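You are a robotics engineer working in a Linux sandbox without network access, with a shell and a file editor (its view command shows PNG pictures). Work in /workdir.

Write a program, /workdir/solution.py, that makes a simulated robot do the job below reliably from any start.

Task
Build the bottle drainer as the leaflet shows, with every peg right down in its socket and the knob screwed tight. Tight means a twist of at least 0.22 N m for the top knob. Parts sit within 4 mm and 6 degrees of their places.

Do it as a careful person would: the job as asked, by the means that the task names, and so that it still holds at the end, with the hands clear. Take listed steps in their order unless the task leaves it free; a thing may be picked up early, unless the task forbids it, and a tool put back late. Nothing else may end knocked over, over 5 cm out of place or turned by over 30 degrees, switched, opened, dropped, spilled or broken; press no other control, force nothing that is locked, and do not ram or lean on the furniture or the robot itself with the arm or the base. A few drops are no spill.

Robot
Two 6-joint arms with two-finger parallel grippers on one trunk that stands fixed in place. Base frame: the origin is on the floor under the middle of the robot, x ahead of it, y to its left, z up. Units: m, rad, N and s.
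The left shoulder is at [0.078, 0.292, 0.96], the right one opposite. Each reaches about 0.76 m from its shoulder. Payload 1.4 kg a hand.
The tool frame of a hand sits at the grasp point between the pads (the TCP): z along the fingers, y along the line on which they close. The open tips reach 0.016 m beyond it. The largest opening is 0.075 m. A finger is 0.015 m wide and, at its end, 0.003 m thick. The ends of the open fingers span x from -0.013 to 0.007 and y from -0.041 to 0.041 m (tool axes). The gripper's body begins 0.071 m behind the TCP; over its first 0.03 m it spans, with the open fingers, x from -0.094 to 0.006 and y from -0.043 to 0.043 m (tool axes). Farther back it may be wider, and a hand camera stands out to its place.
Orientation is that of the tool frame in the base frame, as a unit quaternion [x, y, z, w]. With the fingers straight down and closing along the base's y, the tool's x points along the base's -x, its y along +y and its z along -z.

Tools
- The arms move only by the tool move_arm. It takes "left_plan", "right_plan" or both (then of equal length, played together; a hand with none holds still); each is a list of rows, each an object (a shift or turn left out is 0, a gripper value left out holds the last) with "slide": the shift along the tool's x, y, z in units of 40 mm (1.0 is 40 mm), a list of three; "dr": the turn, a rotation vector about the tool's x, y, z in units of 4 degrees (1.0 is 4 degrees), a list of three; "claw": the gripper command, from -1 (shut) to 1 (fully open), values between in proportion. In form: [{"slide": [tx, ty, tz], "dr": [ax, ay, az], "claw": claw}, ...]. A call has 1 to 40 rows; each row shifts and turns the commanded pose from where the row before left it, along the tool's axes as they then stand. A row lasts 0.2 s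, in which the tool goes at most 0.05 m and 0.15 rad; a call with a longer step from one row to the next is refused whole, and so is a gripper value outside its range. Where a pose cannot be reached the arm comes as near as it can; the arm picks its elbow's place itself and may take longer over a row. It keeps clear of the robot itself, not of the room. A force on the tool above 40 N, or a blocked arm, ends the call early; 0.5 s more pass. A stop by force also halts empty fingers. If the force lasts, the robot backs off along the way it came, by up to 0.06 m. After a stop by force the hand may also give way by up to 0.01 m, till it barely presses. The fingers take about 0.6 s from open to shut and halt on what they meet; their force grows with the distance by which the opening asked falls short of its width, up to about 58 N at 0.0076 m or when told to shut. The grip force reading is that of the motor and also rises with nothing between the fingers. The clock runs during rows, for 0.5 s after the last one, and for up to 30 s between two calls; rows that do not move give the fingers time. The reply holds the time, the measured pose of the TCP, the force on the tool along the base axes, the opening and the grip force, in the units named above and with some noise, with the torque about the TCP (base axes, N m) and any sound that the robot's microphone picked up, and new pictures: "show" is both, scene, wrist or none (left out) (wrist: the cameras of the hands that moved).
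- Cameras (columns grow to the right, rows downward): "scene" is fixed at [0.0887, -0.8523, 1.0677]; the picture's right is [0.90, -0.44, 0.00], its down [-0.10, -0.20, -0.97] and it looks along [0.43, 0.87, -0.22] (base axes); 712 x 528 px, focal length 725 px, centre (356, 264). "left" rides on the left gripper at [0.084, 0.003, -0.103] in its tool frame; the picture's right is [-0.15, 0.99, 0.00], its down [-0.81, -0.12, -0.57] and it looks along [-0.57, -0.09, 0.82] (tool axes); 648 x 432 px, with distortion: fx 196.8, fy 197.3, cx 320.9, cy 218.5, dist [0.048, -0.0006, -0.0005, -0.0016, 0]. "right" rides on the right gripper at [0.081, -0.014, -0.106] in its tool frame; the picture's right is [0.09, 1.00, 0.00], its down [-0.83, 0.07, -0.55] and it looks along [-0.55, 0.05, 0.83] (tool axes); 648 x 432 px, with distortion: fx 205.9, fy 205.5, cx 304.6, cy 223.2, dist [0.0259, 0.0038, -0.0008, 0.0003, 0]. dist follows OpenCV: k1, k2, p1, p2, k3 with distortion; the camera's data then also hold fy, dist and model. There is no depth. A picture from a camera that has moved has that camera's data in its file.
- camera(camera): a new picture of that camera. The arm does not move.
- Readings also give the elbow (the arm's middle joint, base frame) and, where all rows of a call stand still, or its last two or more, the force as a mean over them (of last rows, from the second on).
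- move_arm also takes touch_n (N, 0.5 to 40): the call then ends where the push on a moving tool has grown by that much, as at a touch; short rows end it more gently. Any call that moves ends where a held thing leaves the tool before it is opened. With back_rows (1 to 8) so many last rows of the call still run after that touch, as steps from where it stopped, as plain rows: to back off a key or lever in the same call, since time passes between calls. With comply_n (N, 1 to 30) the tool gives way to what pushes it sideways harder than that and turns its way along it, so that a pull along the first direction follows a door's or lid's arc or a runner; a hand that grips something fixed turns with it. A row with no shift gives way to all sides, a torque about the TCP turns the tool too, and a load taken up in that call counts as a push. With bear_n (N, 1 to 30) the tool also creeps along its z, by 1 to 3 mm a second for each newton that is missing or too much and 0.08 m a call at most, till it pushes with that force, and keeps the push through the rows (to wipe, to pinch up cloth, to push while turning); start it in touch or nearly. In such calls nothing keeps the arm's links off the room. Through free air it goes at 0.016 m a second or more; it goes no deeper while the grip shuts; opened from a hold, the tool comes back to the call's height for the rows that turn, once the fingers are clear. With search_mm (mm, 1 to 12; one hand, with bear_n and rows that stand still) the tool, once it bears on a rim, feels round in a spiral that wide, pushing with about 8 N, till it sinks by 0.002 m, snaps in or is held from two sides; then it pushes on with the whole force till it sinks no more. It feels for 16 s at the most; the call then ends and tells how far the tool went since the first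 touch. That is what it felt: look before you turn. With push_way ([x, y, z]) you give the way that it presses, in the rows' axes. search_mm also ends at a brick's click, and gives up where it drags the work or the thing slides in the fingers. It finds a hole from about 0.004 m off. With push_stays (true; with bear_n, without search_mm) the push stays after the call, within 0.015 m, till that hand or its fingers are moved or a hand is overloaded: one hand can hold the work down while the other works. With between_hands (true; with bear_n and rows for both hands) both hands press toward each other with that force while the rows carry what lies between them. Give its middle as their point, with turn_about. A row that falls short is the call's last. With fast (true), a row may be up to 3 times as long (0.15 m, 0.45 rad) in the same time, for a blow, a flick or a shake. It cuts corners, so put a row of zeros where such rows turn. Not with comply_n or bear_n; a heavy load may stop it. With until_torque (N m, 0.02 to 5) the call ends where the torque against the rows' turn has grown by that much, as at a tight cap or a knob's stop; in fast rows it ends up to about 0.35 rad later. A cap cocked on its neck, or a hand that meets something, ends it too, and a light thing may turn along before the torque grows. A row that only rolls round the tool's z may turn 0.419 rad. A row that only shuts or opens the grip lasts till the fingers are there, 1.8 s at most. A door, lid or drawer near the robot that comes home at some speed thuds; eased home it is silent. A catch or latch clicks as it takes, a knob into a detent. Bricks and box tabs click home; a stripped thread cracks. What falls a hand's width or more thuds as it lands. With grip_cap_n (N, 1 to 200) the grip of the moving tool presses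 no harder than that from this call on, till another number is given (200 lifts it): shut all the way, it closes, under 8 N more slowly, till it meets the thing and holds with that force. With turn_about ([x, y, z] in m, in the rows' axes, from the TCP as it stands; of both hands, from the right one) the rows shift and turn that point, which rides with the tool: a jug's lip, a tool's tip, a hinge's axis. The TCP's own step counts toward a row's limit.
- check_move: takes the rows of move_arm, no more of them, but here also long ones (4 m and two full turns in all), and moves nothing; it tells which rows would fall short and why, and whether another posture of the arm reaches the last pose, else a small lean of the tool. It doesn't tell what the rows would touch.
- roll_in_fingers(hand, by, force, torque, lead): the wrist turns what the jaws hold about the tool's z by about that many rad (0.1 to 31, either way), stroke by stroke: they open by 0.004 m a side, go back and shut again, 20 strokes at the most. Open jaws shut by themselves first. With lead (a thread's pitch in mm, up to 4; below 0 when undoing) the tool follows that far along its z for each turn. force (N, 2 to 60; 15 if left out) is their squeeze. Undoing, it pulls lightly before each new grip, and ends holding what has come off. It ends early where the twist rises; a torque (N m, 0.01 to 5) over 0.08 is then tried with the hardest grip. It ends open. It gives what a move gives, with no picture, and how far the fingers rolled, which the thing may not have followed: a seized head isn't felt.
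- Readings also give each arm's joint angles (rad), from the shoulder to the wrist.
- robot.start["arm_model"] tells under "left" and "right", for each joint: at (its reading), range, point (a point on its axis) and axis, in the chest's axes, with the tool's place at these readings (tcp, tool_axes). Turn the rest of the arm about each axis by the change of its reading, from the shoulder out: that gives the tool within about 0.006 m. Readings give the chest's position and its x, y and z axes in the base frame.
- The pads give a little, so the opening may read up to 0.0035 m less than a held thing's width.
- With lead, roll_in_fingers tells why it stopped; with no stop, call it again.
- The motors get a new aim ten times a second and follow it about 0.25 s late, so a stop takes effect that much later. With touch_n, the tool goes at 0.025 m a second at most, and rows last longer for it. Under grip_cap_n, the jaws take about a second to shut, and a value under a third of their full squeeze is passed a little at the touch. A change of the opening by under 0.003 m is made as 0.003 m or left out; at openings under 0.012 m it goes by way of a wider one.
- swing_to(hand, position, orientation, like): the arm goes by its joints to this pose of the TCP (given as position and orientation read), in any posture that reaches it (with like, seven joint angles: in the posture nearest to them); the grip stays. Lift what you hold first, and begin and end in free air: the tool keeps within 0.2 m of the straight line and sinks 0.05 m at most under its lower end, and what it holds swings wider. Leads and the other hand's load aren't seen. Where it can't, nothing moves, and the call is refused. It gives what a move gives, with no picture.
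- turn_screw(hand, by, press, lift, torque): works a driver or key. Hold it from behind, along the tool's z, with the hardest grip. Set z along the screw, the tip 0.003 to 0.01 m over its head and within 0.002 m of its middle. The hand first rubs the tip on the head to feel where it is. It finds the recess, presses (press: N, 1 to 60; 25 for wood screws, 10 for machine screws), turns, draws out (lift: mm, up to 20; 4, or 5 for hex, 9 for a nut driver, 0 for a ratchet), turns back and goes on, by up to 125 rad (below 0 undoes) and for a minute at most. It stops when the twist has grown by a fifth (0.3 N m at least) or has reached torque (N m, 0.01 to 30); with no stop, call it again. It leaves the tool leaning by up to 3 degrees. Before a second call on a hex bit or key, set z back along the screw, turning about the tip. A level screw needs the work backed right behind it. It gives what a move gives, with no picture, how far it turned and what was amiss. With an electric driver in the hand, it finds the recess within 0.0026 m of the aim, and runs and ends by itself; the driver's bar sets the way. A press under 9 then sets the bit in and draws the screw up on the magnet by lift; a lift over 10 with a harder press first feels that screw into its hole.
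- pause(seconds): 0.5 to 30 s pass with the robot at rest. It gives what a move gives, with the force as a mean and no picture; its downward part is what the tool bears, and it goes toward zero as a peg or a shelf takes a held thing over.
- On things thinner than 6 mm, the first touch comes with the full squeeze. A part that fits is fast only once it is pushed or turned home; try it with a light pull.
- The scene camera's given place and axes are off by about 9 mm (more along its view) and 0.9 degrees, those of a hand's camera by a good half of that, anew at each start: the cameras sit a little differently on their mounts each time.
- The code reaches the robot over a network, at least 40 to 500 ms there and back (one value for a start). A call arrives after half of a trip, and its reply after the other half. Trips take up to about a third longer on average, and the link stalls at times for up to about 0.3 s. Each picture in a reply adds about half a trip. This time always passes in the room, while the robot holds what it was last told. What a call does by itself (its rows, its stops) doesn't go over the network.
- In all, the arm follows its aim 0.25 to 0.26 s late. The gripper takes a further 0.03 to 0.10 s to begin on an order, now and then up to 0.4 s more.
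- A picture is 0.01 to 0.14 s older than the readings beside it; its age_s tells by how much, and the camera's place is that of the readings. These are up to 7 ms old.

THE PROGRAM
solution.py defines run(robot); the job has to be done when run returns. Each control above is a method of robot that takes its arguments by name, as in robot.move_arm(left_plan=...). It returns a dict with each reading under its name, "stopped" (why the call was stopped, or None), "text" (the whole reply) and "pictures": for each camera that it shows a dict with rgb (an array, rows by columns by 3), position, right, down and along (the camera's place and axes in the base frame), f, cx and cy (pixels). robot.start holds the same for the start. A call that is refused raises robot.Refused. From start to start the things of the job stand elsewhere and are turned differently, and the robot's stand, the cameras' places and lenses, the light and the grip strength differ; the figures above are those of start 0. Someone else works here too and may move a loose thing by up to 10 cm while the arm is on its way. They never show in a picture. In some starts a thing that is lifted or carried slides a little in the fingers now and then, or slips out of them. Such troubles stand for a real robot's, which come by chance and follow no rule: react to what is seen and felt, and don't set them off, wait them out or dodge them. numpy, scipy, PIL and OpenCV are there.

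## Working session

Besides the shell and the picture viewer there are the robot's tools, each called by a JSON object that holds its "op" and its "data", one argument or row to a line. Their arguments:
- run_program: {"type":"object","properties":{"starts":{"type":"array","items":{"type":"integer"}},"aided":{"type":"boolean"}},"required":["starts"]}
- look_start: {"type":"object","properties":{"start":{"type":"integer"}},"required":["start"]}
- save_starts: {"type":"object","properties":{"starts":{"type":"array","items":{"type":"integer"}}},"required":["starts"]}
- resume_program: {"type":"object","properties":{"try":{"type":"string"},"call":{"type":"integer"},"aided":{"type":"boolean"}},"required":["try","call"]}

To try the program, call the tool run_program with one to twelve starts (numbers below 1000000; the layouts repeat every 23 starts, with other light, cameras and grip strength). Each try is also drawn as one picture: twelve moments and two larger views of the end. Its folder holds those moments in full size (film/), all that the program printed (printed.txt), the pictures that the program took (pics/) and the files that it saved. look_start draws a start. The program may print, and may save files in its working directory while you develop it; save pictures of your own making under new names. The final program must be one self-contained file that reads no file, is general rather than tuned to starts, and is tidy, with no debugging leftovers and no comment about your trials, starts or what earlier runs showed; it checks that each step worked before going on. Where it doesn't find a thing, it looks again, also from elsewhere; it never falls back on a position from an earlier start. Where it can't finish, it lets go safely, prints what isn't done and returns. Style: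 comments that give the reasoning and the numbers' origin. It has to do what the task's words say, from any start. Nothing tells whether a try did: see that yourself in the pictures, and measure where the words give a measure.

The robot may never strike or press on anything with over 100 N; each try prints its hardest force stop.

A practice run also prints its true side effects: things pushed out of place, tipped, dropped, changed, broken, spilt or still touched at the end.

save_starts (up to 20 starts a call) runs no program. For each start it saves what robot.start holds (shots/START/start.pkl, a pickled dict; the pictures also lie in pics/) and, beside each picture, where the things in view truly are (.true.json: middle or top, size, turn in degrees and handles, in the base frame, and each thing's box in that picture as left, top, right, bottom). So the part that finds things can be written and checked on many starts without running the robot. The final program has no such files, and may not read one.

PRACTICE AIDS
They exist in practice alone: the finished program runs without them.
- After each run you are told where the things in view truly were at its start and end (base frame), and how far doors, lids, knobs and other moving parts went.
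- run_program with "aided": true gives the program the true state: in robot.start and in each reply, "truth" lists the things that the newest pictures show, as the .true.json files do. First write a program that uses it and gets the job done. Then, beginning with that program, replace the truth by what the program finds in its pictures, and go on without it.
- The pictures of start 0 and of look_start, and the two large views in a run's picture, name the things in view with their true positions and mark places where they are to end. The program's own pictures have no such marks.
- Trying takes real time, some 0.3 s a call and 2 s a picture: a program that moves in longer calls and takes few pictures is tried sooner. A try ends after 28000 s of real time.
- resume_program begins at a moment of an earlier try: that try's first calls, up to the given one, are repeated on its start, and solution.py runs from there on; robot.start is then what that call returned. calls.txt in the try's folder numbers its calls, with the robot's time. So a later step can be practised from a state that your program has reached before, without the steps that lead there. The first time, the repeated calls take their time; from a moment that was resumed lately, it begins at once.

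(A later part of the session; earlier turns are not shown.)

```bash
cd /workdir && cat src/10_geom.py src/20_shape.py src/30_parts.py
```

```text
"""Builds the bottle drainer in the leaflet's order: green hub, its six pegs, spacer, red hub, knob, six pegs.

The arms' readings are off by millimetres and degrees, while a peg has about a millimetre of play at
its socket. So everything is steered by the hand cameras. Models of the parts are fitted to the
edges in each picture, and one Kalman filter keeps the parts' poses together with the errors of
arms and cameras, the table's height and the parts' scale. Moves are planned in true postures and
turned into aims that allow for the joints' friction and softness.

Each step is checked by sight or by feel. A failed check raises Trouble, and the step is taken up
again from what is then seen.
"""

import collections
import contextlib
import functools
import itertools

import cv2
import numpy as np
from scipy.linalg import block_diag
from scipy.sparse.csgraph import dijkstra
from scipy.spatial import ConvexHull
from scipy.spatial.transform import Rotation

MM = 0.001
DEG = np.pi / 180
EX, EY, EZ = np.eye(3)
DICE = np.random.default_rng(0)


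# ---------------------------------------------------------------- geometry

def norm(v):
    return np.linalg.norm(v, axis=-1)


def unit(v):
    v = np.asarray(v, float)
    return v / np.maximum(norm(v), 1e-12)[..., None]


def rot(v):
    """Rotation matrix of a rotation vector."""
    return cv2.Rodrigues(np.array(v, float))[0]


def rotvec(R):
    """Rotation vector of a rotation matrix (OpenCV's own rounds tiny turns to zero)."""
    v = np.array([R[2, 1] - R[1, 2], R[0, 2] - R[2, 0], R[1, 0] - R[0, 1]]) / 2
    sine, cosine = norm(v), (np.trace(R[:3, :3]) - 1) / 2
    if cosine < -0.99:
        return cv2.Rodrigues(np.array(R[:3, :3]))[0].ravel()
    return v if sine < 1e-9 else v * np.arctan2(sine, cosine) / sine


def swing(a, b):
    """The smallest rotation that takes direction a to direction b."""
    return rot(unit(np.cross(a, b)) * angle(a, b))


def pose(R=np.eye(3), p=(0, 0, 0)):
    T = np.eye(4)
    T[:3, :3], T[:3, 3] = R, p
    return T


def shift(p):
    return pose(p=p)


def turn(v):
    return pose(rot(v))


def nudge(v):
    """Pose from a shift and a rotation vector."""
    return pose(rot(v[3:6]), v[:3])


def zoom(s):
    return np.diag([s, s, s, 1.0])


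inv = np.linalg.inv


def apply(T, X):
    return np.asarray(X) @ T[:3, :3].T + T[:3, 3]


def skew(v):
    return np.array([[0, -v[2], v[1]], [v[2], 0, -v[0]], [-v[1], v[0], 0]])


def adjoint(T):
    """Takes a twist (shift, then turn) in the axes of T to one about the base's origin."""
    A = np.zeros((6, 6))
    A[:3, :3] = A[3:, 3:] = T[:3, :3]
    A[:3, 3:] = skew(T[:3, 3]) @ T[:3, :3]
    return A


def rigid(T):
    """The pose without its scale."""
    return T @ zoom(1 / norm(T[:3, 0]))


def angle(a, b):
    return np.arctan2(norm(np.cross(a, b)), (a * b).sum(-1))


def heading(T):
    """How far a pose is turned about z."""
    return np.arctan2(T[1, 0], T[0, 0])


def wrap(value, period):
    return (value + period / 2) % period - period / 2
# ---------------------------------------------------------------- shapes

SMOOTH = 1  # tag for a rounded edge, which shows only as part of the outline
DARK = 2    # the same on a black body: dark against light


def beads(a, b, r, least=0.0):
    """A row of overlapping balls from a to b."""
    n = 1 + int(np.ceil(norm(b - a) / max(1.3 * r, least)))
    return np.c_[np.linspace(a, b, n), np.full(n, r)]


class Shape:
    """A rigid body: convex solids (they hide and collide) and points along the edges it shows."""

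    PLANES = 14     # a twelve-sided prism with its two ends

    def __init__(self, spacing=2.5 * MM):
        self.spacing = spacing
        self.planes = np.zeros((0, self.PLANES, 4))
        self.bounds = np.zeros((0, 4))      # a ball round each solid
        self.creases = np.zeros((0, 13))    # point, tangent, two face normals, tag
        self.flanks = np.zeros((0, 10))     # centre, axis, radius, slope, side, tag
        self.balls = np.zeros((0, 4))       # what stands for the body while it is moved about

    def solid(self, corners):
        corners = np.asarray(corners, float)
        faces = ConvexHull(corners).equations
        faces = faces[[i for i, f in enumerate(faces) if not np.any(norm(faces[:i] - f) < 1e-6)]]
        self.planes = np.concatenate([self.planes, np.resize(faces, (1, self.PLANES, 4))])
        middle = corners.mean(0)
        self.bounds = np.vstack([self.bounds, [*middle, norm(corners - middle).max()]])

    def rod(self, r, z0, z1, T=np.eye(4), sides=12, r1=None):
        ring = self.ring(sides)
        self.solid(apply(T, np.vstack([r * ring + z0 * EZ, (r1 or r) * ring + z1 * EZ])))

    def box(self, low, high, T=np.eye(4)):
        self.solid(apply(T, list(itertools.product(*zip(low, high)))))

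    def beads(self, a, b, r, least=0.0):
        self.balls = np.vstack([self.balls, beads(a, b, r, least)])

    @staticmethod
    def ring(n, phase=0.0):
        a = 2 * np.pi * (np.arange(n) + phase) / n
        return np.c_[np.cos(a), np.sin(a), np.zeros(n)]

    def steps(self, length):
        n = max(1, int(round(length / self.spacing)))
        return (np.arange(n)[:, None] + 0.5) / n

    def add(self, T, X, t, n1, n2, tag):
        vectors = [np.broadcast_to(v, X.shape) @ T[:3, :3].T for v in (t, n1, n2)]
        rows = np.hstack([apply(T, X), *vectors, np.full((len(X), 1), tag)])
        self.creases = np.vstack([self.creases, rows])

    def line(self, a, b, n1, n2, T=np.eye(4), tag=0):
        a, b = np.asarray(a, float), np.asarray(b, float)
        self.add(T, a + self.steps(norm(b - a)) * (b - a), unit(b - a), n1, n2, tag)

    def lathe(self, profile, T=np.eye(4), sides=0, tag=0):
        """Edges of a turned (or many-sided) body; the (r, z) profile has the body on its left."""
        profile = np.asarray(profile, float)
        along = np.diff(profile, axis=0)
        normals = unit(np.c_[along[:, 1], -along[:, 0]])
        corner, face = self.ring(sides or 1), self.ring(sides or 1, 0.5)

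        def lift(rz, radial):
            return rz[0] * radial + rz[1] * EZ

        for p, n1, n2 in zip(profile[1:], normals, normals[1:]):
            for k in range(sides):
                self.line(lift(p, corner[k - 1]), lift(p, corner[k]),
                          lift(n1, face[k - 1]), lift(n2, face[k - 1]), T, tag)
            if not sides:
                u = self.ring(min(150, max(12, len(self.steps(2 * np.pi * p[0])))))
                self.add(T, lift(p, u), np.cross(EZ, u), lift(n1, u), lift(n2, u), tag)
        for a, b, n in zip(profile, profile[1:], normals):
            if n[0] < 0.3:
                continue
            for k in range(sides):
                self.line(lift(a, corner[k]), lift(b, corner[k]),
                          lift(n, face[k - 1]), lift(n, face[k]), T, tag)
            if not sides:
                rows = [[*apply(T, z * EZ), *T[:3, 2], r, n[1] / n[0], side, tag]
                        for side in (-1, 1) for r, z in a + self.steps(norm(b - a)) * (b - a)]
                self.flanks = np.vstack([self.flanks, rows])

    def torus(self, radius, z, r):
        u = self.ring(120)
        for side in (-1, 1):
            rows = np.c_[radius * u + z * EZ, np.cross(EZ, u), np.tile([r, 0, side, 0], (len(u), 1))]
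            self.flanks = np.vstack([self.flanks, rows])

    def edges(self, eye):
        """Points, tangents, outward directions, tags, and which of them face an eye at this place."""
        X, t, n1, n2 = (self.creases[:, i:i + 3] for i in (0, 3, 6, 9))
        to_eye = unit(eye - X)
        back, front = np.sort([(n1 * to_eye).sum(1), (n2 * to_eye).sum(1)], axis=0)
        facing = (front > 0.08) & ((self.creases[:, 12] == 0) | (back < 0.08))
        c, axis = self.flanks[:, :3], self.flanks[:, 3:6]
        r, slope, side = (self.flanks[:, i:i + 1] for i in (6, 7, 8))
        height = ((eye - c) * axis).sum(1, keepdims=True)
        radial = eye - c - height * axis
        cosine = (r - slope * height) / np.maximum(norm(radial), 1e-9)[:, None]
        sine = np.sqrt(np.maximum(1 - cosine ** 2, 0))
        u = unit(cosine * radial + side * sine * np.cross(axis, radial))
        return (np.vstack([X, c + r * u]), np.vstack([t, unit(axis - slope * u)]),
                np.vstack([n1 + n2, u]), np.r_[self.creases[:, 12], self.flanks[:, 9]],
                np.r_[facing, np.abs(cosine[:, 0]) < 0.97])

    def placed(self, T, grow=0.0):
        """Planes and bounding balls of the solids at pose T (which may hold a scale)."""
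        s = norm(T[:3, 0])
        planes = self.planes @ inv(T) * s - [0, 0, 0, grow]
        return planes, np.c_[apply(T, self.bounds[:, :3]), self.bounds[:, 3] * s + 2 * max(grow, 0)]


def merge(solids):
    solids = list(solids) or [Shape().placed(np.eye(4))]
    return np.concatenate([s[0] for s in solids]), np.concatenate([s[1] for s in solids])


def hidden(X, solids):
    """Which points have a solid between them and the origin."""
    planes, bounds = solids
    near = np.clip(X @ bounds[:, :3].T / (X * X).sum(1)[:, None], 0, 1)
    i, k = np.nonzero(norm(near[..., None] * X[:, None] - bounds[:, :3]) < bounds[:, 3])
    rate = np.einsum('npj,nj->np', planes[k, :, :3], X[i]) + 1e-12
    cross = -planes[k, :, 3] / rate
    enter = np.where(rate < 0, cross, 0).max(1, initial=0)
    leave = np.where(rate > 0, cross, 1).min(1, initial=1)
    out = np.zeros(len(X), bool)
    out[i[enter < leave]] = True
    return out
# ---------------------------------------------------------------- the drainer's parts
# Sizes are those of a set at scale 1, measured in close-up pictures; all parts of a set share one
# scale, which the cameras find. Each part's origin is the middle of its foot, with z up.

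STACK = 55 * MM         # height of a hub, and of the spacer
BOSS = 30 * MM          # top of the dish's boss, on which the stack rests
POST = 203 * MM         # tip of the post's threaded stud
HEX_TOP = 184 * MM      # where the post's taper ends and its full hexagon begins
RIM = 113.4 * MM        # radius of the dish's blue rim
SOCKET = 28 * MM        # depth of a hub's socket
RACK_TOP = 28 * MM
HEX = turn(30 * DEG * EZ)       # the hexagons have their flats on the x axis


def mm(*values):
    return np.array(values, float) * MM


def mouth(azimuth):
    """Pose of a socket's mouth on its hub; the sockets lean outward by 35 degrees."""
    return turn(azimuth * EZ) @ pose(rot(35 * DEG * EY), mm(41.45, 0, 33.4))


# The green sockets stand on the hexagon's flats, the red ones on its corners.
MOUTHS = {name: [mouth((first + 60 * k) * DEG) for k in range(6)]
          for name, first in (('green hub', 0), ('red hub', 30))}
RACK_HOLES = [shift(mm(x, y, 5)) for x in (-25, 25) for y in (-45, 0, 45)]


def dish_shape(keyed):
    """Until it is known which way the post's hexagon faces, the post counts as round."""
    s = Shape()
    s.lathe(mm((0, 0), (98.1, 0), (98.1, 2)))
    s.torus(RIM, 30.9 * MM, 2.76 * MM)
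    s.lathe(mm((21.4, 14.8), (21.4, 15.8), (19.8, 30), (0, 30)))
    r = 9.22 if keyed else 8.8
    s.lathe(mm((r, 32), (r, 184), (4.4, 193.6)), HEX, sides=6 if keyed else 0)
    s.lathe(mm((3.65, 194.6), (3.65, 202.7), (0, 202.7)))
    s.rod(*mm(97, 0, 14), r1=104 * MM)
    s.rod(*mm(20, 0, 30))
    s.rod(*mm(r, 0, 184), HEX, sides=6 if keyed else 12)
    s.rod(*mm(3.65, 184, 202.7))
    ring = s.ring(14)
    for a, b in zip(ring, np.roll(ring, 1, 0)):
        s.solid([r * u + z * EZ for u in (a, b) for r, z in mm((100, 14), (104, 14), (114, 28), (117, 28))])
    return s


def hub_shape(mouths):
    s = Shape()
    s.lathe(mm((32.7, 0), (32.7, 0.4), (0, 0.4)))
    s.lathe(mm((16.15, 2), (16.15, 54.9), (9.55, 54.9), (9.55, 0)), HEX, sides=6)
    s.rod(*mm(32.7, 0, 1))
    s.rod(*mm(16.15, 0, 54.9), HEX, sides=6)
    s.beads(mm(0, 0, 10), mm(0, 0, 45), 17 * MM)
    for T in mouths:
        s.lathe(mm((10.17, -36), (10.17, 0), (7.9, 0), (6.8, -2)), T)
        s.rod(*mm(10.17, -38, 0), T)
        s.beads(*apply(T, mm((0, 0, -32), (0, 0, -5))), 12 * MM)
    return s


def spacer_shape():
    s = Shape()
    s.lathe(mm((9.5, 0), (16, 0), (16, 55.2), (9.5, 55.2), (9.5, 0)))
    s.rod(*mm(16, 0, 55.2))
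    s.beads(mm(0, 0, 10), mm(0, 0, 45), 18 * MM)
    return s


def knob_shape():
    s = Shape(1.5 * MM)
    s.lathe(mm((0, 0), (12.6, 0), (12.6, 11.9)), tag=DARK)
    s.lathe(mm((12.6, 11.9), (17.5, 15.8), (17.5, 29.6), (12.3, 33.5), (0, 33.5)), tag=DARK)
    s.rod(*mm(12.6, 0, 13))
    s.rod(*mm(12.6, 11.9, 15.8), r1=17.5 * MM)
    s.rod(*mm(17.5, 15.8, 29.6))
    s.beads(mm(0, 0, 12), mm(0, 0, 22), 18 * MM)
    return s


def peg_shape():
    s = Shape(2 * MM)
    s.lathe(mm((0, 0), (5.15, 0), (6.5, 2.25), (6.5, 112.75), (5.15, 115), (0, 115)), tag=SMOOTH)
    s.rod(*mm(6.5, 1, 114))
    s.beads(mm(0, 0, 4), mm(0, 0, 111), 7.5 * MM)
    return s


def rack_shape():
    s = Shape(4 * MM)
    corners = mm((45, 65, 0), (-45, 65, 0), (-45, -65, 0), (45, -65, 0))
    faces, up = (EY, -EX, -EY, EX), RACK_TOP * EZ
    for k, (a, b) in enumerate(zip(corners, np.roll(corners, -1, 0))):
        s.line(a, b, faces[k], -EZ)
        s.line(a + up, b + up, faces[k], EZ)
        s.line(a, a + up, faces[k], faces[k - 1])
    s.box(corners[2], corners[0] + up)
    return s


SHAPES = {'dish': dish_shape(keyed=False), 'rack': rack_shape(),
          **{name: hub_shape(mouths) for name, mouths in MOUTHS.items()},
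          'spacer': spacer_shape(), 'knob': knob_shape(), 'peg': peg_shape()}
KEYED_DISH = dish_shape(keyed=True)
RODS = {'peg': mm(6.5, 115), 'spacer': mm(16, 55)}      # radius and length of the parts that topple easily


# ---------------------------------------------------------------- the hand
# In the tool's axes, from the gripper's description and its outline in the hand cameras.

OPEN = 0.075


def finger_outline(gap):
    """The edges of both fingers that stand out against the room."""
    s = Shape(1.5 * MM)
    for side in (-1, 1):
        def at(x, thickness, z):
            return mm(x, side * thickness, z) + side * gap / 2 * EY
        s.line(at(6.43, 2.29, 14.95), at(6.43, 7.16, -12.25), EX, side * EY, tag=DARK)
        s.line(at(6.43, 7.16, -12.25), at(6.43, 19.54, -42), EX, side * EY, tag=DARK)
        s.line(at(6.43, 0.5, 14.95), at(6.43, 1.8, 14.95), EX, EZ, tag=DARK)
        s.line(at(4.43, 0, 14.95), at(-7.02, 0, 14.95), -side * EY, 0.1 * EZ, tag=DARK)
        s.line(at(-7.02, 0, 14.95), at(-36.45, 0, -27), -side * EY, -0.1 * EX, tag=DARK)
    return s


@functools.lru_cache(None)
def hand_shape(gap_mm):
    """The hand's solids, which block its camera's view, and beads that fill it."""
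    s, half = Shape(), gap_mm / 2
    z, thickness, back = (15, -12, -27, -42, -52, -64), (2.3, 7.2, 13.4, 19.5, 23, 23), (-7, -26, -36.5, -58, -94, -94)
    for side in (-1, 1):
        for k in range(4):
            s.solid([mm(x, side * (half + u), z[i]) for i in (k, k + 1)
                     for x in (6.4, back[i]) for u in (0, thickness[i])])
        for level in (13, 8, 2, -5, -13, -23, -34, -46, -58):
            r = max(2, np.interp(-level, np.negative(z), thickness) / 2 + 0.5)
            rear = np.interp(-level, np.negative(z), back)
            y = side * (half + r - 0.7)
            s.beads(mm(6.4 - 0.7 * r, y, level), mm(rear + 0.7 * r, y, level), r * MM, 6 * MM)
    width = max(48, half + 24)
    s.box(mm(-94, -width, -80), mm(6.4, width, -52))
    s.box(mm(-80, -36, -200), mm(-8, 36, -80))
    for x in (-10, -33, -56, -79):
        s.beads(mm(x, -36, -76), mm(x, 36, -76), 19 * MM)
    s.beads(mm(-44, 0, -105), mm(-44, 0, -166), 35 * MM)
    return s
```

```bash
cd /workdir && cat src/40_view.py src/50_kin.py
```

```text
# ---------------------------------------------------------------- fitting shapes to pictures

class Belief:
    """All that the cameras measure (arm errors, table, scale, poses), as one Gaussian."""

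    def __init__(self):
        self.x, self.P = np.zeros(0), np.zeros((0, 0))

    def add(self, sigma, mean=0.0):
        at = slice(len(self.x), len(self.x) + len(sigma))
        self.x = np.r_[self.x, np.zeros(len(sigma)) + mean]
        self.P = block_diag(self.P, np.diag(np.square(sigma)))
        return at

    def forget(self, at, keep=0.0):
        self.x[at] *= keep
        self.P[at] *= keep
        self.P[:, at] *= keep

    def loosen(self, at, spread):
        self.P[at, at] += spread @ spread.T

    def tie(self, index, source, factor):
        """Lets one unknown go along with another."""
        self.P[index] += factor * self.P[source]
        self.P[:, index] += factor * self.P[:, source]

    def measure(self, H, value, noise):
        """A Kalman update that discounts a value far from what was expected."""
        S, miss = H @ self.P @ H.T + noise, value - H @ self.x
        gain = self.P @ H.T @ inv(S) / max(1, miss @ inv(S) @ miss / (4 * len(miss)))
        self.x, self.P = self.x + gain @ miss, self.P - gain @ H @ self.P

    def save(self):
        return self.x.copy(), self.P.copy()

    def restore(self, saved):
        self.x, self.P = saved[0].copy(), saved[1].copy()


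def sample(image, px):
    """The image's values between its pixels; zero outside it."""
    if not px.size:
        return np.zeros(px.shape[:-1] + image.shape[2:], image.dtype)
    flat = px.reshape(len(px), -1, 2).astype(np.float32)
    out = cv2.remap(image, flat, None, cv2.INTER_LINEAR)
    return out.reshape(px.shape[:-1] + image.shape[2:])


class View:
    """A picture freed of lens distortion, with its colour gradients."""

    def __init__(self, picture, camera):
        rgb = np.ascontiguousarray(picture['rgb'], np.uint8)
        self.camera, self.size = camera, np.array(rgb.shape[1::-1])
        self.f, self.centre = picture['f'], np.array([picture['cx'], picture['cy']])
        ideal = np.array([[self.f, 0, self.centre[0]], [0, self.f, self.centre[1]], [0, 0, 1]])
        lens = ideal.copy()
        lens[1, 1] = picture.get('fy', self.f)
        source = cv2.initUndistortRectifyMap(lens, np.array(picture.get('dist', np.zeros(5)), float),
                                             None, ideal, tuple(self.size), cv2.CV_32FC2)[0]
        self.rgb = cv2.remap(rgb, source, None, cv2.INTER_CUBIC, borderMode=cv2.BORDER_REPLICATE)
        self.valid = np.all((source > 2) & (source < self.size - 3), axis=2)
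        self.smooth = cv2.GaussianBlur(self.rgb.astype(np.float32), (0, 0), 0.6)
        self.gx = cv2.Scharr(self.smooth, -1, 1, 0) / 32
        self.gy = cv2.Scharr(self.smooth, -1, 0, 1) / 32
        self.grain = max(0.8, float(np.percentile(norm(self.gx[::3, ::3]), 45)))
        self.fields, self.report = {}, {}

    def project(self, X):
        return self.centre + self.f * X[..., :2] / np.maximum(X[..., 2:], 1e-3)

    def inside(self, px):
        ok = np.all((px > 2) & (px < self.size - 3), axis=-1)
        at = np.where(ok[..., None], px, 0).astype(int)
        return ok & self.valid[at[..., 1], at[..., 0]]

    def agreement(self, px, normal, blur):
        """How well the picture's edges at these pixels run across these normals: -1 to 1."""
        if blur not in self.fields:
            xx, yy, xy = ((a * b).sum(2) for a, b in
                          ((self.gx, self.gx), (self.gy, self.gy), (self.gx, self.gy)))
            field = np.dstack([xx - yy, 2 * xy]) / (xx + yy + (4 * self.grain) ** 2)[..., None]
            self.fields[blur] = cv2.GaussianBlur(field, (0, 0), blur) * self.valid[..., None]
        nx, ny = normal[..., 0], normal[..., 1]
        found = sample(self.fields[blur], px)
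        return found[..., 0] * (nx * nx - ny * ny) + found[..., 1] * 2 * nx * ny

    def edges_near(self, px, normal, dark, reach):
        """The picture's edges across each point: their offsets in pixels and how clear they are."""
        offsets = np.arange(-reach - 1, reach + 1.1, 0.5)
        at = np.clip(px[:, None] + offsets[:, None] * normal[:, None], 1, self.size - 2)
        gx, gy = sample(self.gx, at), sample(self.gy, at)
        nx, ny = normal.T[:, :, None, None]
        slope = gx * nx + gy * ny
        across, along = norm(slope), norm(gx * ny - gy * nx)[:, 1:-1]
        a, b, c = across[:, :-2], across[:, 1:-1], across[:, 2:]
        peak = (b > a) & (b >= c) & (~dark[:, None] | (slope.sum(2)[:, 1:-1] > 0))
        clarity = peak * b ** 2 / (b ** 2 + 4 * along ** 2 + (2.5 * self.grain) ** 2)
        # A weak ripple beside a strong edge is that edge's halo or shadow.
        clarity *= np.minimum(1, 2 * b / (cv2.dilate(b, np.ones((1, 11), np.uint8)) + 1e-6))
        return offsets[1:-1] + 0.25 * peak * (c - a) / np.maximum(2 * b - a - c, 1e-6), clarity


class Outline:
    """The edge points that some bodies should show in a view, and how each moves with its body."""

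    def __init__(self, view, bodies, hiders):
        to_camera = inv(view.camera.pose())
        poses = [to_camera @ body.pose() for body in bodies]
        solids = {h: h.shape.placed(to_camera @ h.pose(), h.halo) for h in [*hiders, *bodies]}
        columns, self.whole = [], np.zeros(len(bodies))
        for k, (body, T) in enumerate(zip(bodies, poses)):
            X, tangent, out, tag, facing = body.shape.edges(inv(T)[:3, 3])
            X = apply(T, X)
            px = view.project(X)
            step = view.project(X + body.shape.spacing * tangent @ T[:3, :3].T) - px
            # Points less than three pixels apart share their blur and count for less.
            weight = np.minimum(norm(step) / 3, 1)
            self.whole[k] = weight[facing].sum()
            i = np.flatnonzero(facing & (X[:, 2] > 0.02) & view.inside(px))
            # Its own solids are shrunk, or they would hide the points that lie on them.
            i = i[~hidden(X[i], merge({**solids, body: body.shape.placed(T, -0.4 * MM)}.values()))]
            normal = unit(step[i] @ [[0, 1], [-1, 0]])
            outward = view.project(X[i] + MM * out[i] @ T[:3, :3].T) - px[i]
            normal *= np.where((normal * outward).sum(1) < 0, -1, 1)[:, None]
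            columns.append((X[i], px[i], normal, weight[i], tag[i] == DARK, np.full(len(i), k)))
        X, self.px, self.normal, self.weight, self.dark, self.owner = map(np.concatenate, zip(*columns))
        # Each body has seven unknowns: a twist about the camera, and how far blur swells its outline.
        n = len(X)
        by_shift = np.concatenate([np.tile(view.f * np.eye(2), (n, 1, 1)),
                                   (view.centre - self.px)[..., None]], axis=2) / X[:, 2, None, None]
        flow = np.zeros((n, 2, len(bodies), 7))
        flow[np.arange(n), :, self.owner] = np.concatenate(
            [by_shift, np.cross(X[:, None], by_shift), self.normal[..., None]], axis=2)
        self.flow = flow.reshape(n, 2, 7 * len(bodies))
        self.across = np.einsum('nij,ni->nj', self.flow, self.normal)
        self.seen = self.total(1)

    def total(self, values):
        return np.bincount(self.owner, self.weight * values, len(self.whole))


class Fit:
    """Corrects the belief until the bodies' edges lie on the picture's (a robust Kalman update).

    Afterwards seen tells how much edge each body should show and hits how much of it is there.
    """

    NOISE = 0.7     # pixels; wider than the scatter of an edge, since neighbours err together
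    SLOP = np.r_[mm(0.15, 0.15, 0.3), 0.0006, 0.0006, 0.0006, 0.25]     # errors shared by a whole body

    def __init__(self, belief, view, bodies, hiders, span=35):
        prior, slop = belief.x.copy(), np.tile(self.SLOP, len(bodies)) ** 2
        self.hits, own = np.zeros(len(bodies)), np.zeros(len(slop))
        for reach in (None, 5, 3, 2):
            line = Outline(view, bodies, hiders)
            if line.seen.sum() < 3:
                belief.x = prior
                break
            H = self.coupling(view.camera, bodies)
            S = H @ belief.P @ H.T + np.diag(slop)
            if reach is None:
                belief.x = prior + belief.P @ H.T @ np.linalg.solve(S, self.scan(view, line, S, span))
                continue
            offsets, clarity = view.edges_near(line.px, line.normal, line.dark, reach)
            mean, twists = H @ (prior - belief.x), own
            for spread in np.array([0.6, 0.5, 0.4, 0.35, 0.35]) * reach:
                found, trust = self.match(offsets, clarity, line.across @ twists, spread)
                JW = line.across.T * line.weight * trust / max(self.NOISE, 0.5 * spread) ** 2
                information = JW @ line.across
                gain = inv(np.eye(len(S)) + information @ S)
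                pull = gain @ (JW @ (found - line.across @ mean))
                twists = mean + S @ pull
            belief.x, own = prior + belief.P @ H.T @ pull, slop * pull
        else:
            P = belief.P - belief.P @ H.T @ gain @ information @ H @ belief.P
            belief.P = (P + P.T) / 2
            self.hits = line.total(self.match(offsets, clarity, line.across @ twists, 0.8)[1])
        self.seen, self.whole = line.seen, line.whole
        self.score = self.hits.sum() / max(self.seen.sum(), 4)

    @staticmethod
    def coupling(camera, bodies):
        """How each body's twist about the camera depends on the belief."""
        T = camera.pose()
        # A change of scale about the camera itself doesn't show, so only its shift is left.
        A = np.vstack([np.c_[adjoint(inv(T)), np.r_[T[:3, 3] @ T[:3, :3], 0, 0, 0]], np.zeros(7)])
        motion = camera.motion()
        return np.vstack([A @ (body.motion() - motion) for body in bodies])

    @staticmethod
    def match(offsets, clarity, expected, spread):
        """For each point, the offset of the likeliest edge and how far it is trusted."""
        trust = clarity * np.exp(-0.5 * ((offsets - expected[:, None]) / spread) ** 2)
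        best = np.arange(len(trust)), trust.argmax(1)
        return offsets[best], trust[best]

    @staticmethod
    def scan(view, line, S, span):
        """Tries a grid over the least certain ways in which the outline can move; gives the best twists."""
        i = np.searchsorted(np.cumsum(line.weight), (np.arange(200) + 0.5) / 200 * line.weight.sum())
        root = np.linalg.cholesky(S)
        modes = root @ np.linalg.svd(line.across[i] @ root, full_matrices=False)[2][:4].T
        flow = line.flow[i] @ modes
        sigma = np.percentile(np.abs(line.across[i] @ modes), 85, axis=0) + 1e-6
        step = 2.0
        while np.prod(1 + 2 * (np.minimum(3 * sigma, span) // step)) > 9000:
            step += 0.5
        grid = np.array(list(itertools.product(*(np.arange(-k, k + 1) for k in np.minimum(3 * sigma, span) // step))))
        grid *= step / sigma
        if len(grid) == 1:
            return np.zeros(len(S))
        px = line.px[i] + (grid @ flow.reshape(-1, 4).T).reshape(len(grid), -1, 2)
        score = view.agreement(px, line.normal[i], 0.6 * step).mean(1) - 0.002 * norm(grid) ** 2
        return modes @ grid[score.argmax()]


# ---------------------------------------------------------------- arm kinematics
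# Lengths and joint ranges are those of robot.start["arm_model"]. side is -1 for the left arm and
# +1 for the right one, which mirrors it. The functions take one posture or a whole array of them.

LOW = np.array([-2.583, -1.536, 0.42, -1.536, 0.035, -2.059])   # a straighter elbow can lock
HIGH = np.array([3.019, 2.059, 3.054, 1.536, 3.107, 2.059])
UPPER_ARM, FOREARM, WRIST, CRANK = 0.264, 0.2522, 0.074, 0.2402
TOOL = np.array([0.044, 0, 0.1663])
LEVER = np.array([0.6, 0.6, 0.5, 0.25, 0.2, 0.15])      # about how far each joint is from the hand
STIFFNESS = np.array([80, 80, 80, 10, 10, 10])          # N m/rad: the torque read per rad of lag


def shoulder(side):
    return np.array([0.06, -0.3 * side, 0.96])


def hinge(axis, angle, at=(0, 0, 0)):
    """The pose, or an array of them, turned about x, y or z (0, 1 or 2)."""
    T = np.empty(np.shape(angle) + (4, 4))
    T[...] = shift(at)
    i, k = (axis + 1) % 3, (axis + 2) % 3
    T[..., i, i] = T[..., k, k] = np.cos(angle)
    T[..., k, i] = np.sin(angle)
    T[..., i, k] = -T[..., k, i]
    return T


def frames(side, q):
    """The poses of the six links and of the tool."""
    q = np.moveaxis(np.asarray(q), -1, 0)
    steps = (hinge(2, side * q[0], shoulder(side)), hinge(1, q[1], 0.02 * EX),
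             hinge(1, q[2] - CRANK, UPPER_ARM * EZ), hinge(1, q[3] + CRANK, FOREARM * EZ),
             hinge(0, side * (q[4] - np.pi / 2), WRIST * EZ), hinge(2, side * q[5]), shift(TOOL))
    return list(itertools.accumulate(steps, np.matmul))


def fk(side, q):
    return frames(side, q)[6]


def ik(side, T):
    """Joint angles for a tool pose; NaN where it is out of reach."""
    R = T[..., :3, :3]
    W = T[..., :3, 3] - R @ TOOL - shoulder(side)
    bearing = np.arctan2(W[..., 1], W[..., 0])
    M = hinge(2, -bearing)[..., :3, :3] @ R
    pitch = np.arctan2(M[..., 0, 2], M[..., 2, 2]) % (2 * np.pi)
    r = norm(W[..., :2]) - 0.02 - WRIST * np.sin(pitch)
    z = W[..., 2] - WRIST * np.cos(pitch)
    with np.errstate(invalid='ignore'):
        bend = np.arccos((r * r + z * z - UPPER_ARM ** 2 - FOREARM ** 2) / (2 * UPPER_ARM * FOREARM))
    lean = np.arctan2(r, z) - np.arctan2(FOREARM * np.sin(bend), UPPER_ARM + FOREARM * np.cos(bend))
    return np.stack([side * bearing, lean, bend + CRANK, pitch - lean - bend - CRANK,
                     np.pi / 2 - side * np.arcsin(np.clip(M[..., 1, 2], -1, 1)),
                     side * np.arctan2(M[..., 1, 0], M[..., 1, 1])], axis=-1)


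def leeway(q):
    """How far the posture is from the nearest joint limit; negative beyond it or out of reach."""
    return np.nan_to_num(np.minimum(q - LOW, HIGH - q).min(-1), nan=-1.0)


def stretch(q):
    """1 for a straight elbow, falling to 0 as it bends."""
    return np.exp(-((q[..., 2] - CRANK) / 0.4) ** 2)


def screws(side, F, about=np.zeros(3)):
    """The twist (shift at a point, then turn) of each joint, as columns."""
    axes = np.stack([T[..., :3, k] for T, k in zip(F, (2, 1, 1, 1, 0, 2))], -1) * [side, 1, 1, 1, side, side]
    places = np.stack([T[..., :3, 3] - about for T in F[:6]], -1)
    return np.concatenate([np.cross(places, axes, axis=-2), axes], -2)


def jacobian(side, F):
    return screws(side, F, F[6][..., :3, 3])


def damped_inverse(J):
    return np.swapaxes(J, -1, -2) @ inv(J @ np.swapaxes(J, -1, -2) + 1e-4 * np.eye(6))


def weight_torques(side, F):
    """The torque of the arm's own weight about each joint, from rough masses of a light arm."""
    masses = ((1.4, (0, 0, 0.13)), (1.0, (0, 0, 0.125)), (0.46, (-0.04, 0, 0.06)),
              (0.4, (0, 0, 0.01)), (0.7, (0, 0, 0.07)))
    S, torques = screws(side, F), np.zeros(6)
    for link, (mass, centre) in enumerate(masses, 1):
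        weight = -9.81 * mass * EZ
        torques[:link + 1] += np.r_[weight, np.cross(apply(F[link], centre), weight)] @ S[:, :link + 1]
    return torques


# ---------------------------------------------------------------- clearances

def link_shape(a, b, r):
    s = Shape()
    s.beads(a, b, r)
    s.rod(r, -r, norm(b - a) + r, pose(swing(EZ, b - a), a), sides=8)
    return s


LINKS = {1: link_shape(mm(0, 0, 170), mm(0, 0, 264), 0.048),        # upper arm
         2: link_shape(mm(-50, 0, 30), mm(0, 0, 252), 0.042),       # forearm
         3: link_shape(mm(-45, 0, 30), mm(-55, 0, 74), 0.038)}      # wrist motor


def body_shape():
    """The shelf that carries both arms, and the mast behind it."""
    s = Shape()
    s.box((-0.11, -0.46, 0.80), (0.165, 0.46, 0.885))
    s.box((-0.12, -0.05, 0.80), (0.0, 0.05, 1.8))
    for side in (-1, 1):
        s.rod(0.06, -0.1, 0.05, shift(shoulder(side)))
    return s


BODY = body_shape().placed(np.eye(4))


def carry(T, balls):
    """Balls moved by one pose or by each of an array of poses."""
    X = balls[:, :3] @ np.swapaxes(T[..., :3, :3], -1, -2) + T[..., None, :3, 3]
    return np.concatenate([X, np.broadcast_to(balls[:, 3:], X.shape[:-1] + (1,))], axis=-1)


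def distances(A, B):
    """Gaps between each ball of A (any leading shape) and each of B."""
    a, b = A[..., :3], B[:, :3]
    squared = (a * a).sum(-1)[..., None] + (b * b).sum(-1) - 2 * a @ b.T
    return np.sqrt(np.maximum(squared, 0)) - A[..., 3:] - B[:, 3]


def gaps(balls, solids, enough):
    """For each ball its gap to the nearest solid, up to enough."""
    planes, bounds = solids
    flat = balls.reshape(-1, 4)
    out = np.full(len(flat), enough)
    for first in range(0, len(flat), 4000):
        part = flat[first:first + 4000]
        i, k = np.nonzero(distances(part, bounds) < enough)
        beyond = (planes[k, :, :3] @ part[i, :3, None])[..., 0] + planes[k, :, 3]
        np.minimum.at(out, first + i, beyond.max(1, initial=-1) - part[i, 3])
    return out.reshape(balls.shape[:-1])
```

```bash
cd /workdir && cat src/55_bodies.py
```

```text
# ---------------------------------------------------------------- what the belief describes
# Each body has pose(), and motion(): how that pose depends on the belief, as seven rows (shift at
# the base's origin, turn, change of scale about that origin).

class Table:
    """The table's top; it also keeps the scale that all parts share."""

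    name = 'table'

    def __init__(self, belief):
        # First guesses only (a usual table, parts of nominal size); the pictures give both.
        self.belief, self.at, self.scale_at = belief, belief.add([0.025], 0.72), belief.add([0.05], 1.0)

    @property
    def height(self):
        return self.belief.x[self.at][0]

    @property
    def scale(self):
        return self.belief.x[self.scale_at][0]

    def pose(self):
        return shift(self.height * EZ)

    def motion(self):
        M = np.zeros((7, len(self.belief.x)))
        M[2, self.at] = 1
        return M


def spread(across, along, tilt, yaw):
    """Standard deviations of a pose: mm across and along z, degrees of tilt and about z."""
    return np.r_[mm(across, across, along), np.array([tilt, tilt, yaw]) * DEG]


class Thing:
    """A part that stands on the table, sits on another part or is held by a hand: its parent."""

    halo = 0.5 * MM

    def __init__(self, table, name):
        self.table, self.belief, self.name, self.shape = table, table.belief, name, SHAPES[name]
        self.at, self.parent, self.local = self.belief.add(np.zeros(6)), None, np.eye(4)
        self.lost = False       # a picture has shown that it isn't where it is believed to be
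        self.fell_at = None     # where it was when it fell, if it has fallen

    def put(self, parent, local, sigma, pivot=None):
        self.parent, self.local = parent, local
        self.belief.forget(self.at)
        self.loosen(sigma, pivot)

    def loosen(self, sigma, pivot=None):
        """Adds doubt, in the parent's axes; the turns are about the pivot, or about its own foot."""
        arm = np.zeros(3) if pivot is None else pivot - self.in_parent()[:3, 3]
        self.belief.loosen(self.at, adjoint(shift(arm)) * sigma)

    def fall(self):
        """Gives it up for lost. Where it was thought to lie tells less than where it first fell."""
        self.fell_at, self.parent = self.fell_at if self.lying else self.middle, None

    def flip(self):
        """Takes the other end of a lying rod to be its foot."""
        length = RODS[self.name][1] * (self.table.scale if self.parent is self.table else 1)
        self.put(self.parent, self.in_parent() @ pose(rot(np.pi * EY), length * EZ), spread(2, 2, 1, 2))

    @property
    def middle(self):
        return apply(self.pose(), self.shape.balls[:, :3].mean(0))

    @property
    def lying(self):
        return self.base is self.table and self.parent.name in ('table', 'dish') and self.local[2, 2] < 0.9

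    def face(self, yaw, sigma):
        """Sets its turn about the parent's z anew."""
        self.local = pose(rot(yaw * EZ), self.local[:3, 3])
        self.belief.forget(self.at.stop - 1)
        self.loosen(np.r_[np.zeros(5), sigma])

    def pass_to(self, parent):
        """Gives it a new parent where it is, keeping what is known of its pose."""
        T, before = self.pose(), self.motion()
        self.parent, self.local = parent, rigid(inv(parent.pose()) @ T)
        self.belief.x[self.at] = 0
        after = self.motion()
        own, after[:, self.at] = after[:6, self.at].copy(), 0
        A, P = np.linalg.solve(own, (before - after)[:6]), self.belief.P
        P[self.at] = A @ P
        P[:, self.at] = P @ A.T

    @property
    def base(self):
        """The table or the hand that bears it in the end; None while it isn't found."""
        return self.parent.base if isinstance(self.parent, Thing) else self.parent

    def rides_on(self, other):
        return self is other or isinstance(self.parent, Thing) and self.parent.rides_on(other)

    def in_parent(self):
        x = self.belief.x[self.at]
        return pose(rot(x[3:]) @ self.local[:3, :3], self.local[:3, 3] + x[:3])

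    def pose(self):
        T = self.parent.pose() @ self.in_parent()
        return T if isinstance(self.parent, Thing) else T @ zoom(self.table.scale)

    def motion(self):
        M, foot = self.parent.motion(), self.pose()[:3, 3]
        M[:6, self.at] = adjoint(pose(rigid(self.parent.pose())[:3, :3], foot))
        if not isinstance(self.parent, Thing):
            M[:, self.table.scale_at.start] = np.r_[-foot, 0, 0, 0, 1] / self.table.scale
        return M


class Hand:
    """Where a hand truly is: its motors' angles plus the errors that the pictures reveal.

    The sizes of these errors are calibrated against the hand cameras, over the whole workspace.
    """

    FLEX = np.array([0, 0.86, 0.4, 5.5, 14, 0]) * 1e-3      # rad per N m of the arm's own weight
    PLAY = np.array([2.4, 0.7, 0.2, 0.3, 0.7, 0.8]) * 1e-3  # rad that a link trails its motor
    WOBBLE = np.array([0.8, 1.0, 1.0, 1.8, 1.8, 1.8]) * 1e-3    # what is left, changing with the posture
    MOST = 0.15     # rad: the amendment grows as the elbow straightens, and is cut short at this size
    halo = 1.5 * MM

    def __init__(self, belief, side):
        self.belief, self.side = belief, side
        self.offsets, self.wobble = belief.add([0.035, 0.008, 0.009, 0.045, 0.022, 0.04]), belief.add(self.WOBBLE)
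        # The readings are amended as if the arm's base stood elsewhere, such that in spite of the
        # joints' offsets the TCP is about right while the hand points down.
        self.footing = belief.add([0.002, 0.003, 0.002, 0.004, 0.007, 0.005], [0, 0, 0, 0, -0.021, 0])
        for part, joint, lever in ((0, 2, 0.24), (0, 3, 0.24), (2, 3, -0.044), (5, 0, -side), (5, 4, 0.33 * side)):
            belief.tie(self.footing.start + part, self.offsets.start + joint, lever)
        self.motors, self.drive, self.gap = np.zeros(6), np.zeros(6), OPEN
        self.sag, self.known = np.zeros(6), (None, None, None)

    def moved(self, motors, drive, torques=0.0):
        """Takes new motor angles, the way (-1 to 1) in which each leans on its link, and what it exerts."""
        keep = 0.97 * np.exp(-np.abs(motors - self.motors).sum() / 0.8)
        self.belief.forget(self.wobble, keep)
        self.belief.loosen(self.wobble, np.diag(self.WOBBLE) * np.sqrt(1 - keep ** 2))
        self.motors, self.drive, self.sag = motors, drive, self.flex(motors, torques)

    def loosen(self):
        """Allows for an uncommon error; at full stretch, the share of the amendment is in doubt as well."""
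        step, share, _ = self.amendment(self.motors)
        unsure = 0.25 * min(1, np.abs(step).max() / self.MOST) ** 4 * step[0] * np.eye(6)[0]
        self.belief.loosen(self.wobble, np.diag(np.hypot(6 * self.WOBBLE, unsure)))

    def flex(self, q, torques):
        return self.FLEX * (weight_torques(self.side, frames(self.side, q)) - torques)

    @property
    def shape(self):
        return hand_shape(int(round(self.gap / MM)))

    def amendment(self, motors):
        """The joints' step that stands in for the displaced base, the share of it that is made, and its map."""
        F, at = frames(self.side, motors), shift(shoulder(self.side))
        footing, inverse = self.belief.x[self.footing], damped_inverse(jacobian(self.side, F))
        move = (at @ nudge(footing) @ inv(at) @ F[6] - F[6])[..., :3, 3:]
        step = (inverse[..., :3] @ move)[..., 0] + inverse[..., 3:] @ footing[3:]
        return step, np.minimum(1, self.MOST / np.abs(step).max(-1, keepdims=True)), inverse

    def motors_for(self, q, rounds=8):
        """The motors' angles that give this true posture, sag and play apart."""
        motors = bare = q - self.belief.x[self.offsets] - self.belief.x[self.wobble]
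        for _ in range(rounds):
            step, share, _ = self.amendment(np.nan_to_num(motors))
            motors = bare - share * step
        return motors

    def posture(self):
        """The links' true angles and poses."""
        x = self.belief.x
        bare = self.motors + x[self.offsets] + x[self.wobble] + self.sag - self.PLAY * self.drive
        key = bare.tobytes() + x[self.footing].tobytes()
        if self.known[0] != key:
            step, share, _ = self.amendment(self.motors)
            self.known = key, bare + share * step, frames(self.side, bare + share * step)
        return self.known[1:]

    @property
    def q(self):
        return self.posture()[0]

    def pose(self, link=6):
        return self.posture()[1][link]

    def solve(self, T):
        return ik(self.side, T)

    def leeway(self, q):
        return np.minimum(leeway(self.motors_for(q - self.sag, 2)), leeway(q) + 0.02)

    def motion(self):
        step, share, inverse = self.amendment(self.motors)
        rate, k = inverse @ adjoint(shift(shoulder(self.side) - self.pose()[:3, 3])), np.abs(step).argmax()
        M = np.zeros((7, len(self.belief.x)))
        M[:6, self.offsets] = M[:6, self.wobble] = screws(self.side, self.posture()[1])
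        M[:6, self.footing] = M[:6, self.offsets] @ (share * (rate - (share < 1) * np.outer(step / step[k], rate[k])))
        return M


class Limb:
    """A shape that rides on a link of an arm."""

    halo = 0.0

    def __init__(self, hand, link, shape):
        self.hand, self.link, self.shape, self.motion = hand, link, shape, hand.motion

    def pose(self):
        return self.hand.pose(self.link)


class Camera:
    """A hand's camera; it sits some millimetres (most along its view) and half a degree off its stated place."""

    def __init__(self, hand, picture):
        self.hand, self.at = hand, hand.belief.add(spread(3.5, 6, 0.35, 0.35))
        axes = Rotation.from_matrix(np.array([picture[k] for k in ('right', 'down', 'along')]).T)
        self.mount = inv(fk(hand.side, hand.motors)) @ pose(axes.as_matrix(), picture['position'])
        # Its housing, a cube of 24 mm behind the lens, and the bar that carries it from the gripper's motor.
        root, housing = mm(-14, 0, -110), apply(self.mount, mm(0, 0, -12))
        corners = np.array(list(itertools.product((-1, 1), repeat=3))) @ self.mount[:3, :3].T
        self.shape = Shape()
        self.shape.solid(housing + 16 * MM * corners)
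        self.shape.solid([p + mm(0, y, z) for p in (root, housing) for y in (-9, 9) for z in (-9, 9)])
        self.shape.beads(root, housing, 9 * MM)
        for corner in housing + 7 * MM * corners:
            self.shape.beads(corner, corner, 9 * MM)

    def pose(self):
        return self.hand.pose() @ self.mount @ nudge(self.hand.belief.x[self.at])

    def motion(self):
        M = self.hand.motion()
        M[:6, self.at] = adjoint(self.pose())
        return M

    def calibrate(self, views):
        """Finds how it sits from the open fingers' outline, starting from several distances to them."""
        belief, fingers = self.hand.belief, [Limb(self.hand, 6, finger_outline(OPEN))]
        prior, results = belief.save(), []
        for k, along in enumerate(np.arange(-20, 21, 2) * MM):
            belief.restore(prior)
            belief.x[self.at] = np.r_[along * EZ, 0, 0, 0]
            Fit(belief, views[k % len(views)], fingers, [])
            belief.P = prior[1].copy()
            results.append((np.mean([Fit(belief, view, fingers, [], 0).score for view in views]), belief.save()))
        log(1, '   fingers', [round(t[0], 2) for t in results])
        belief.restore(max(results, key=lambda result: result[0])[1])
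```

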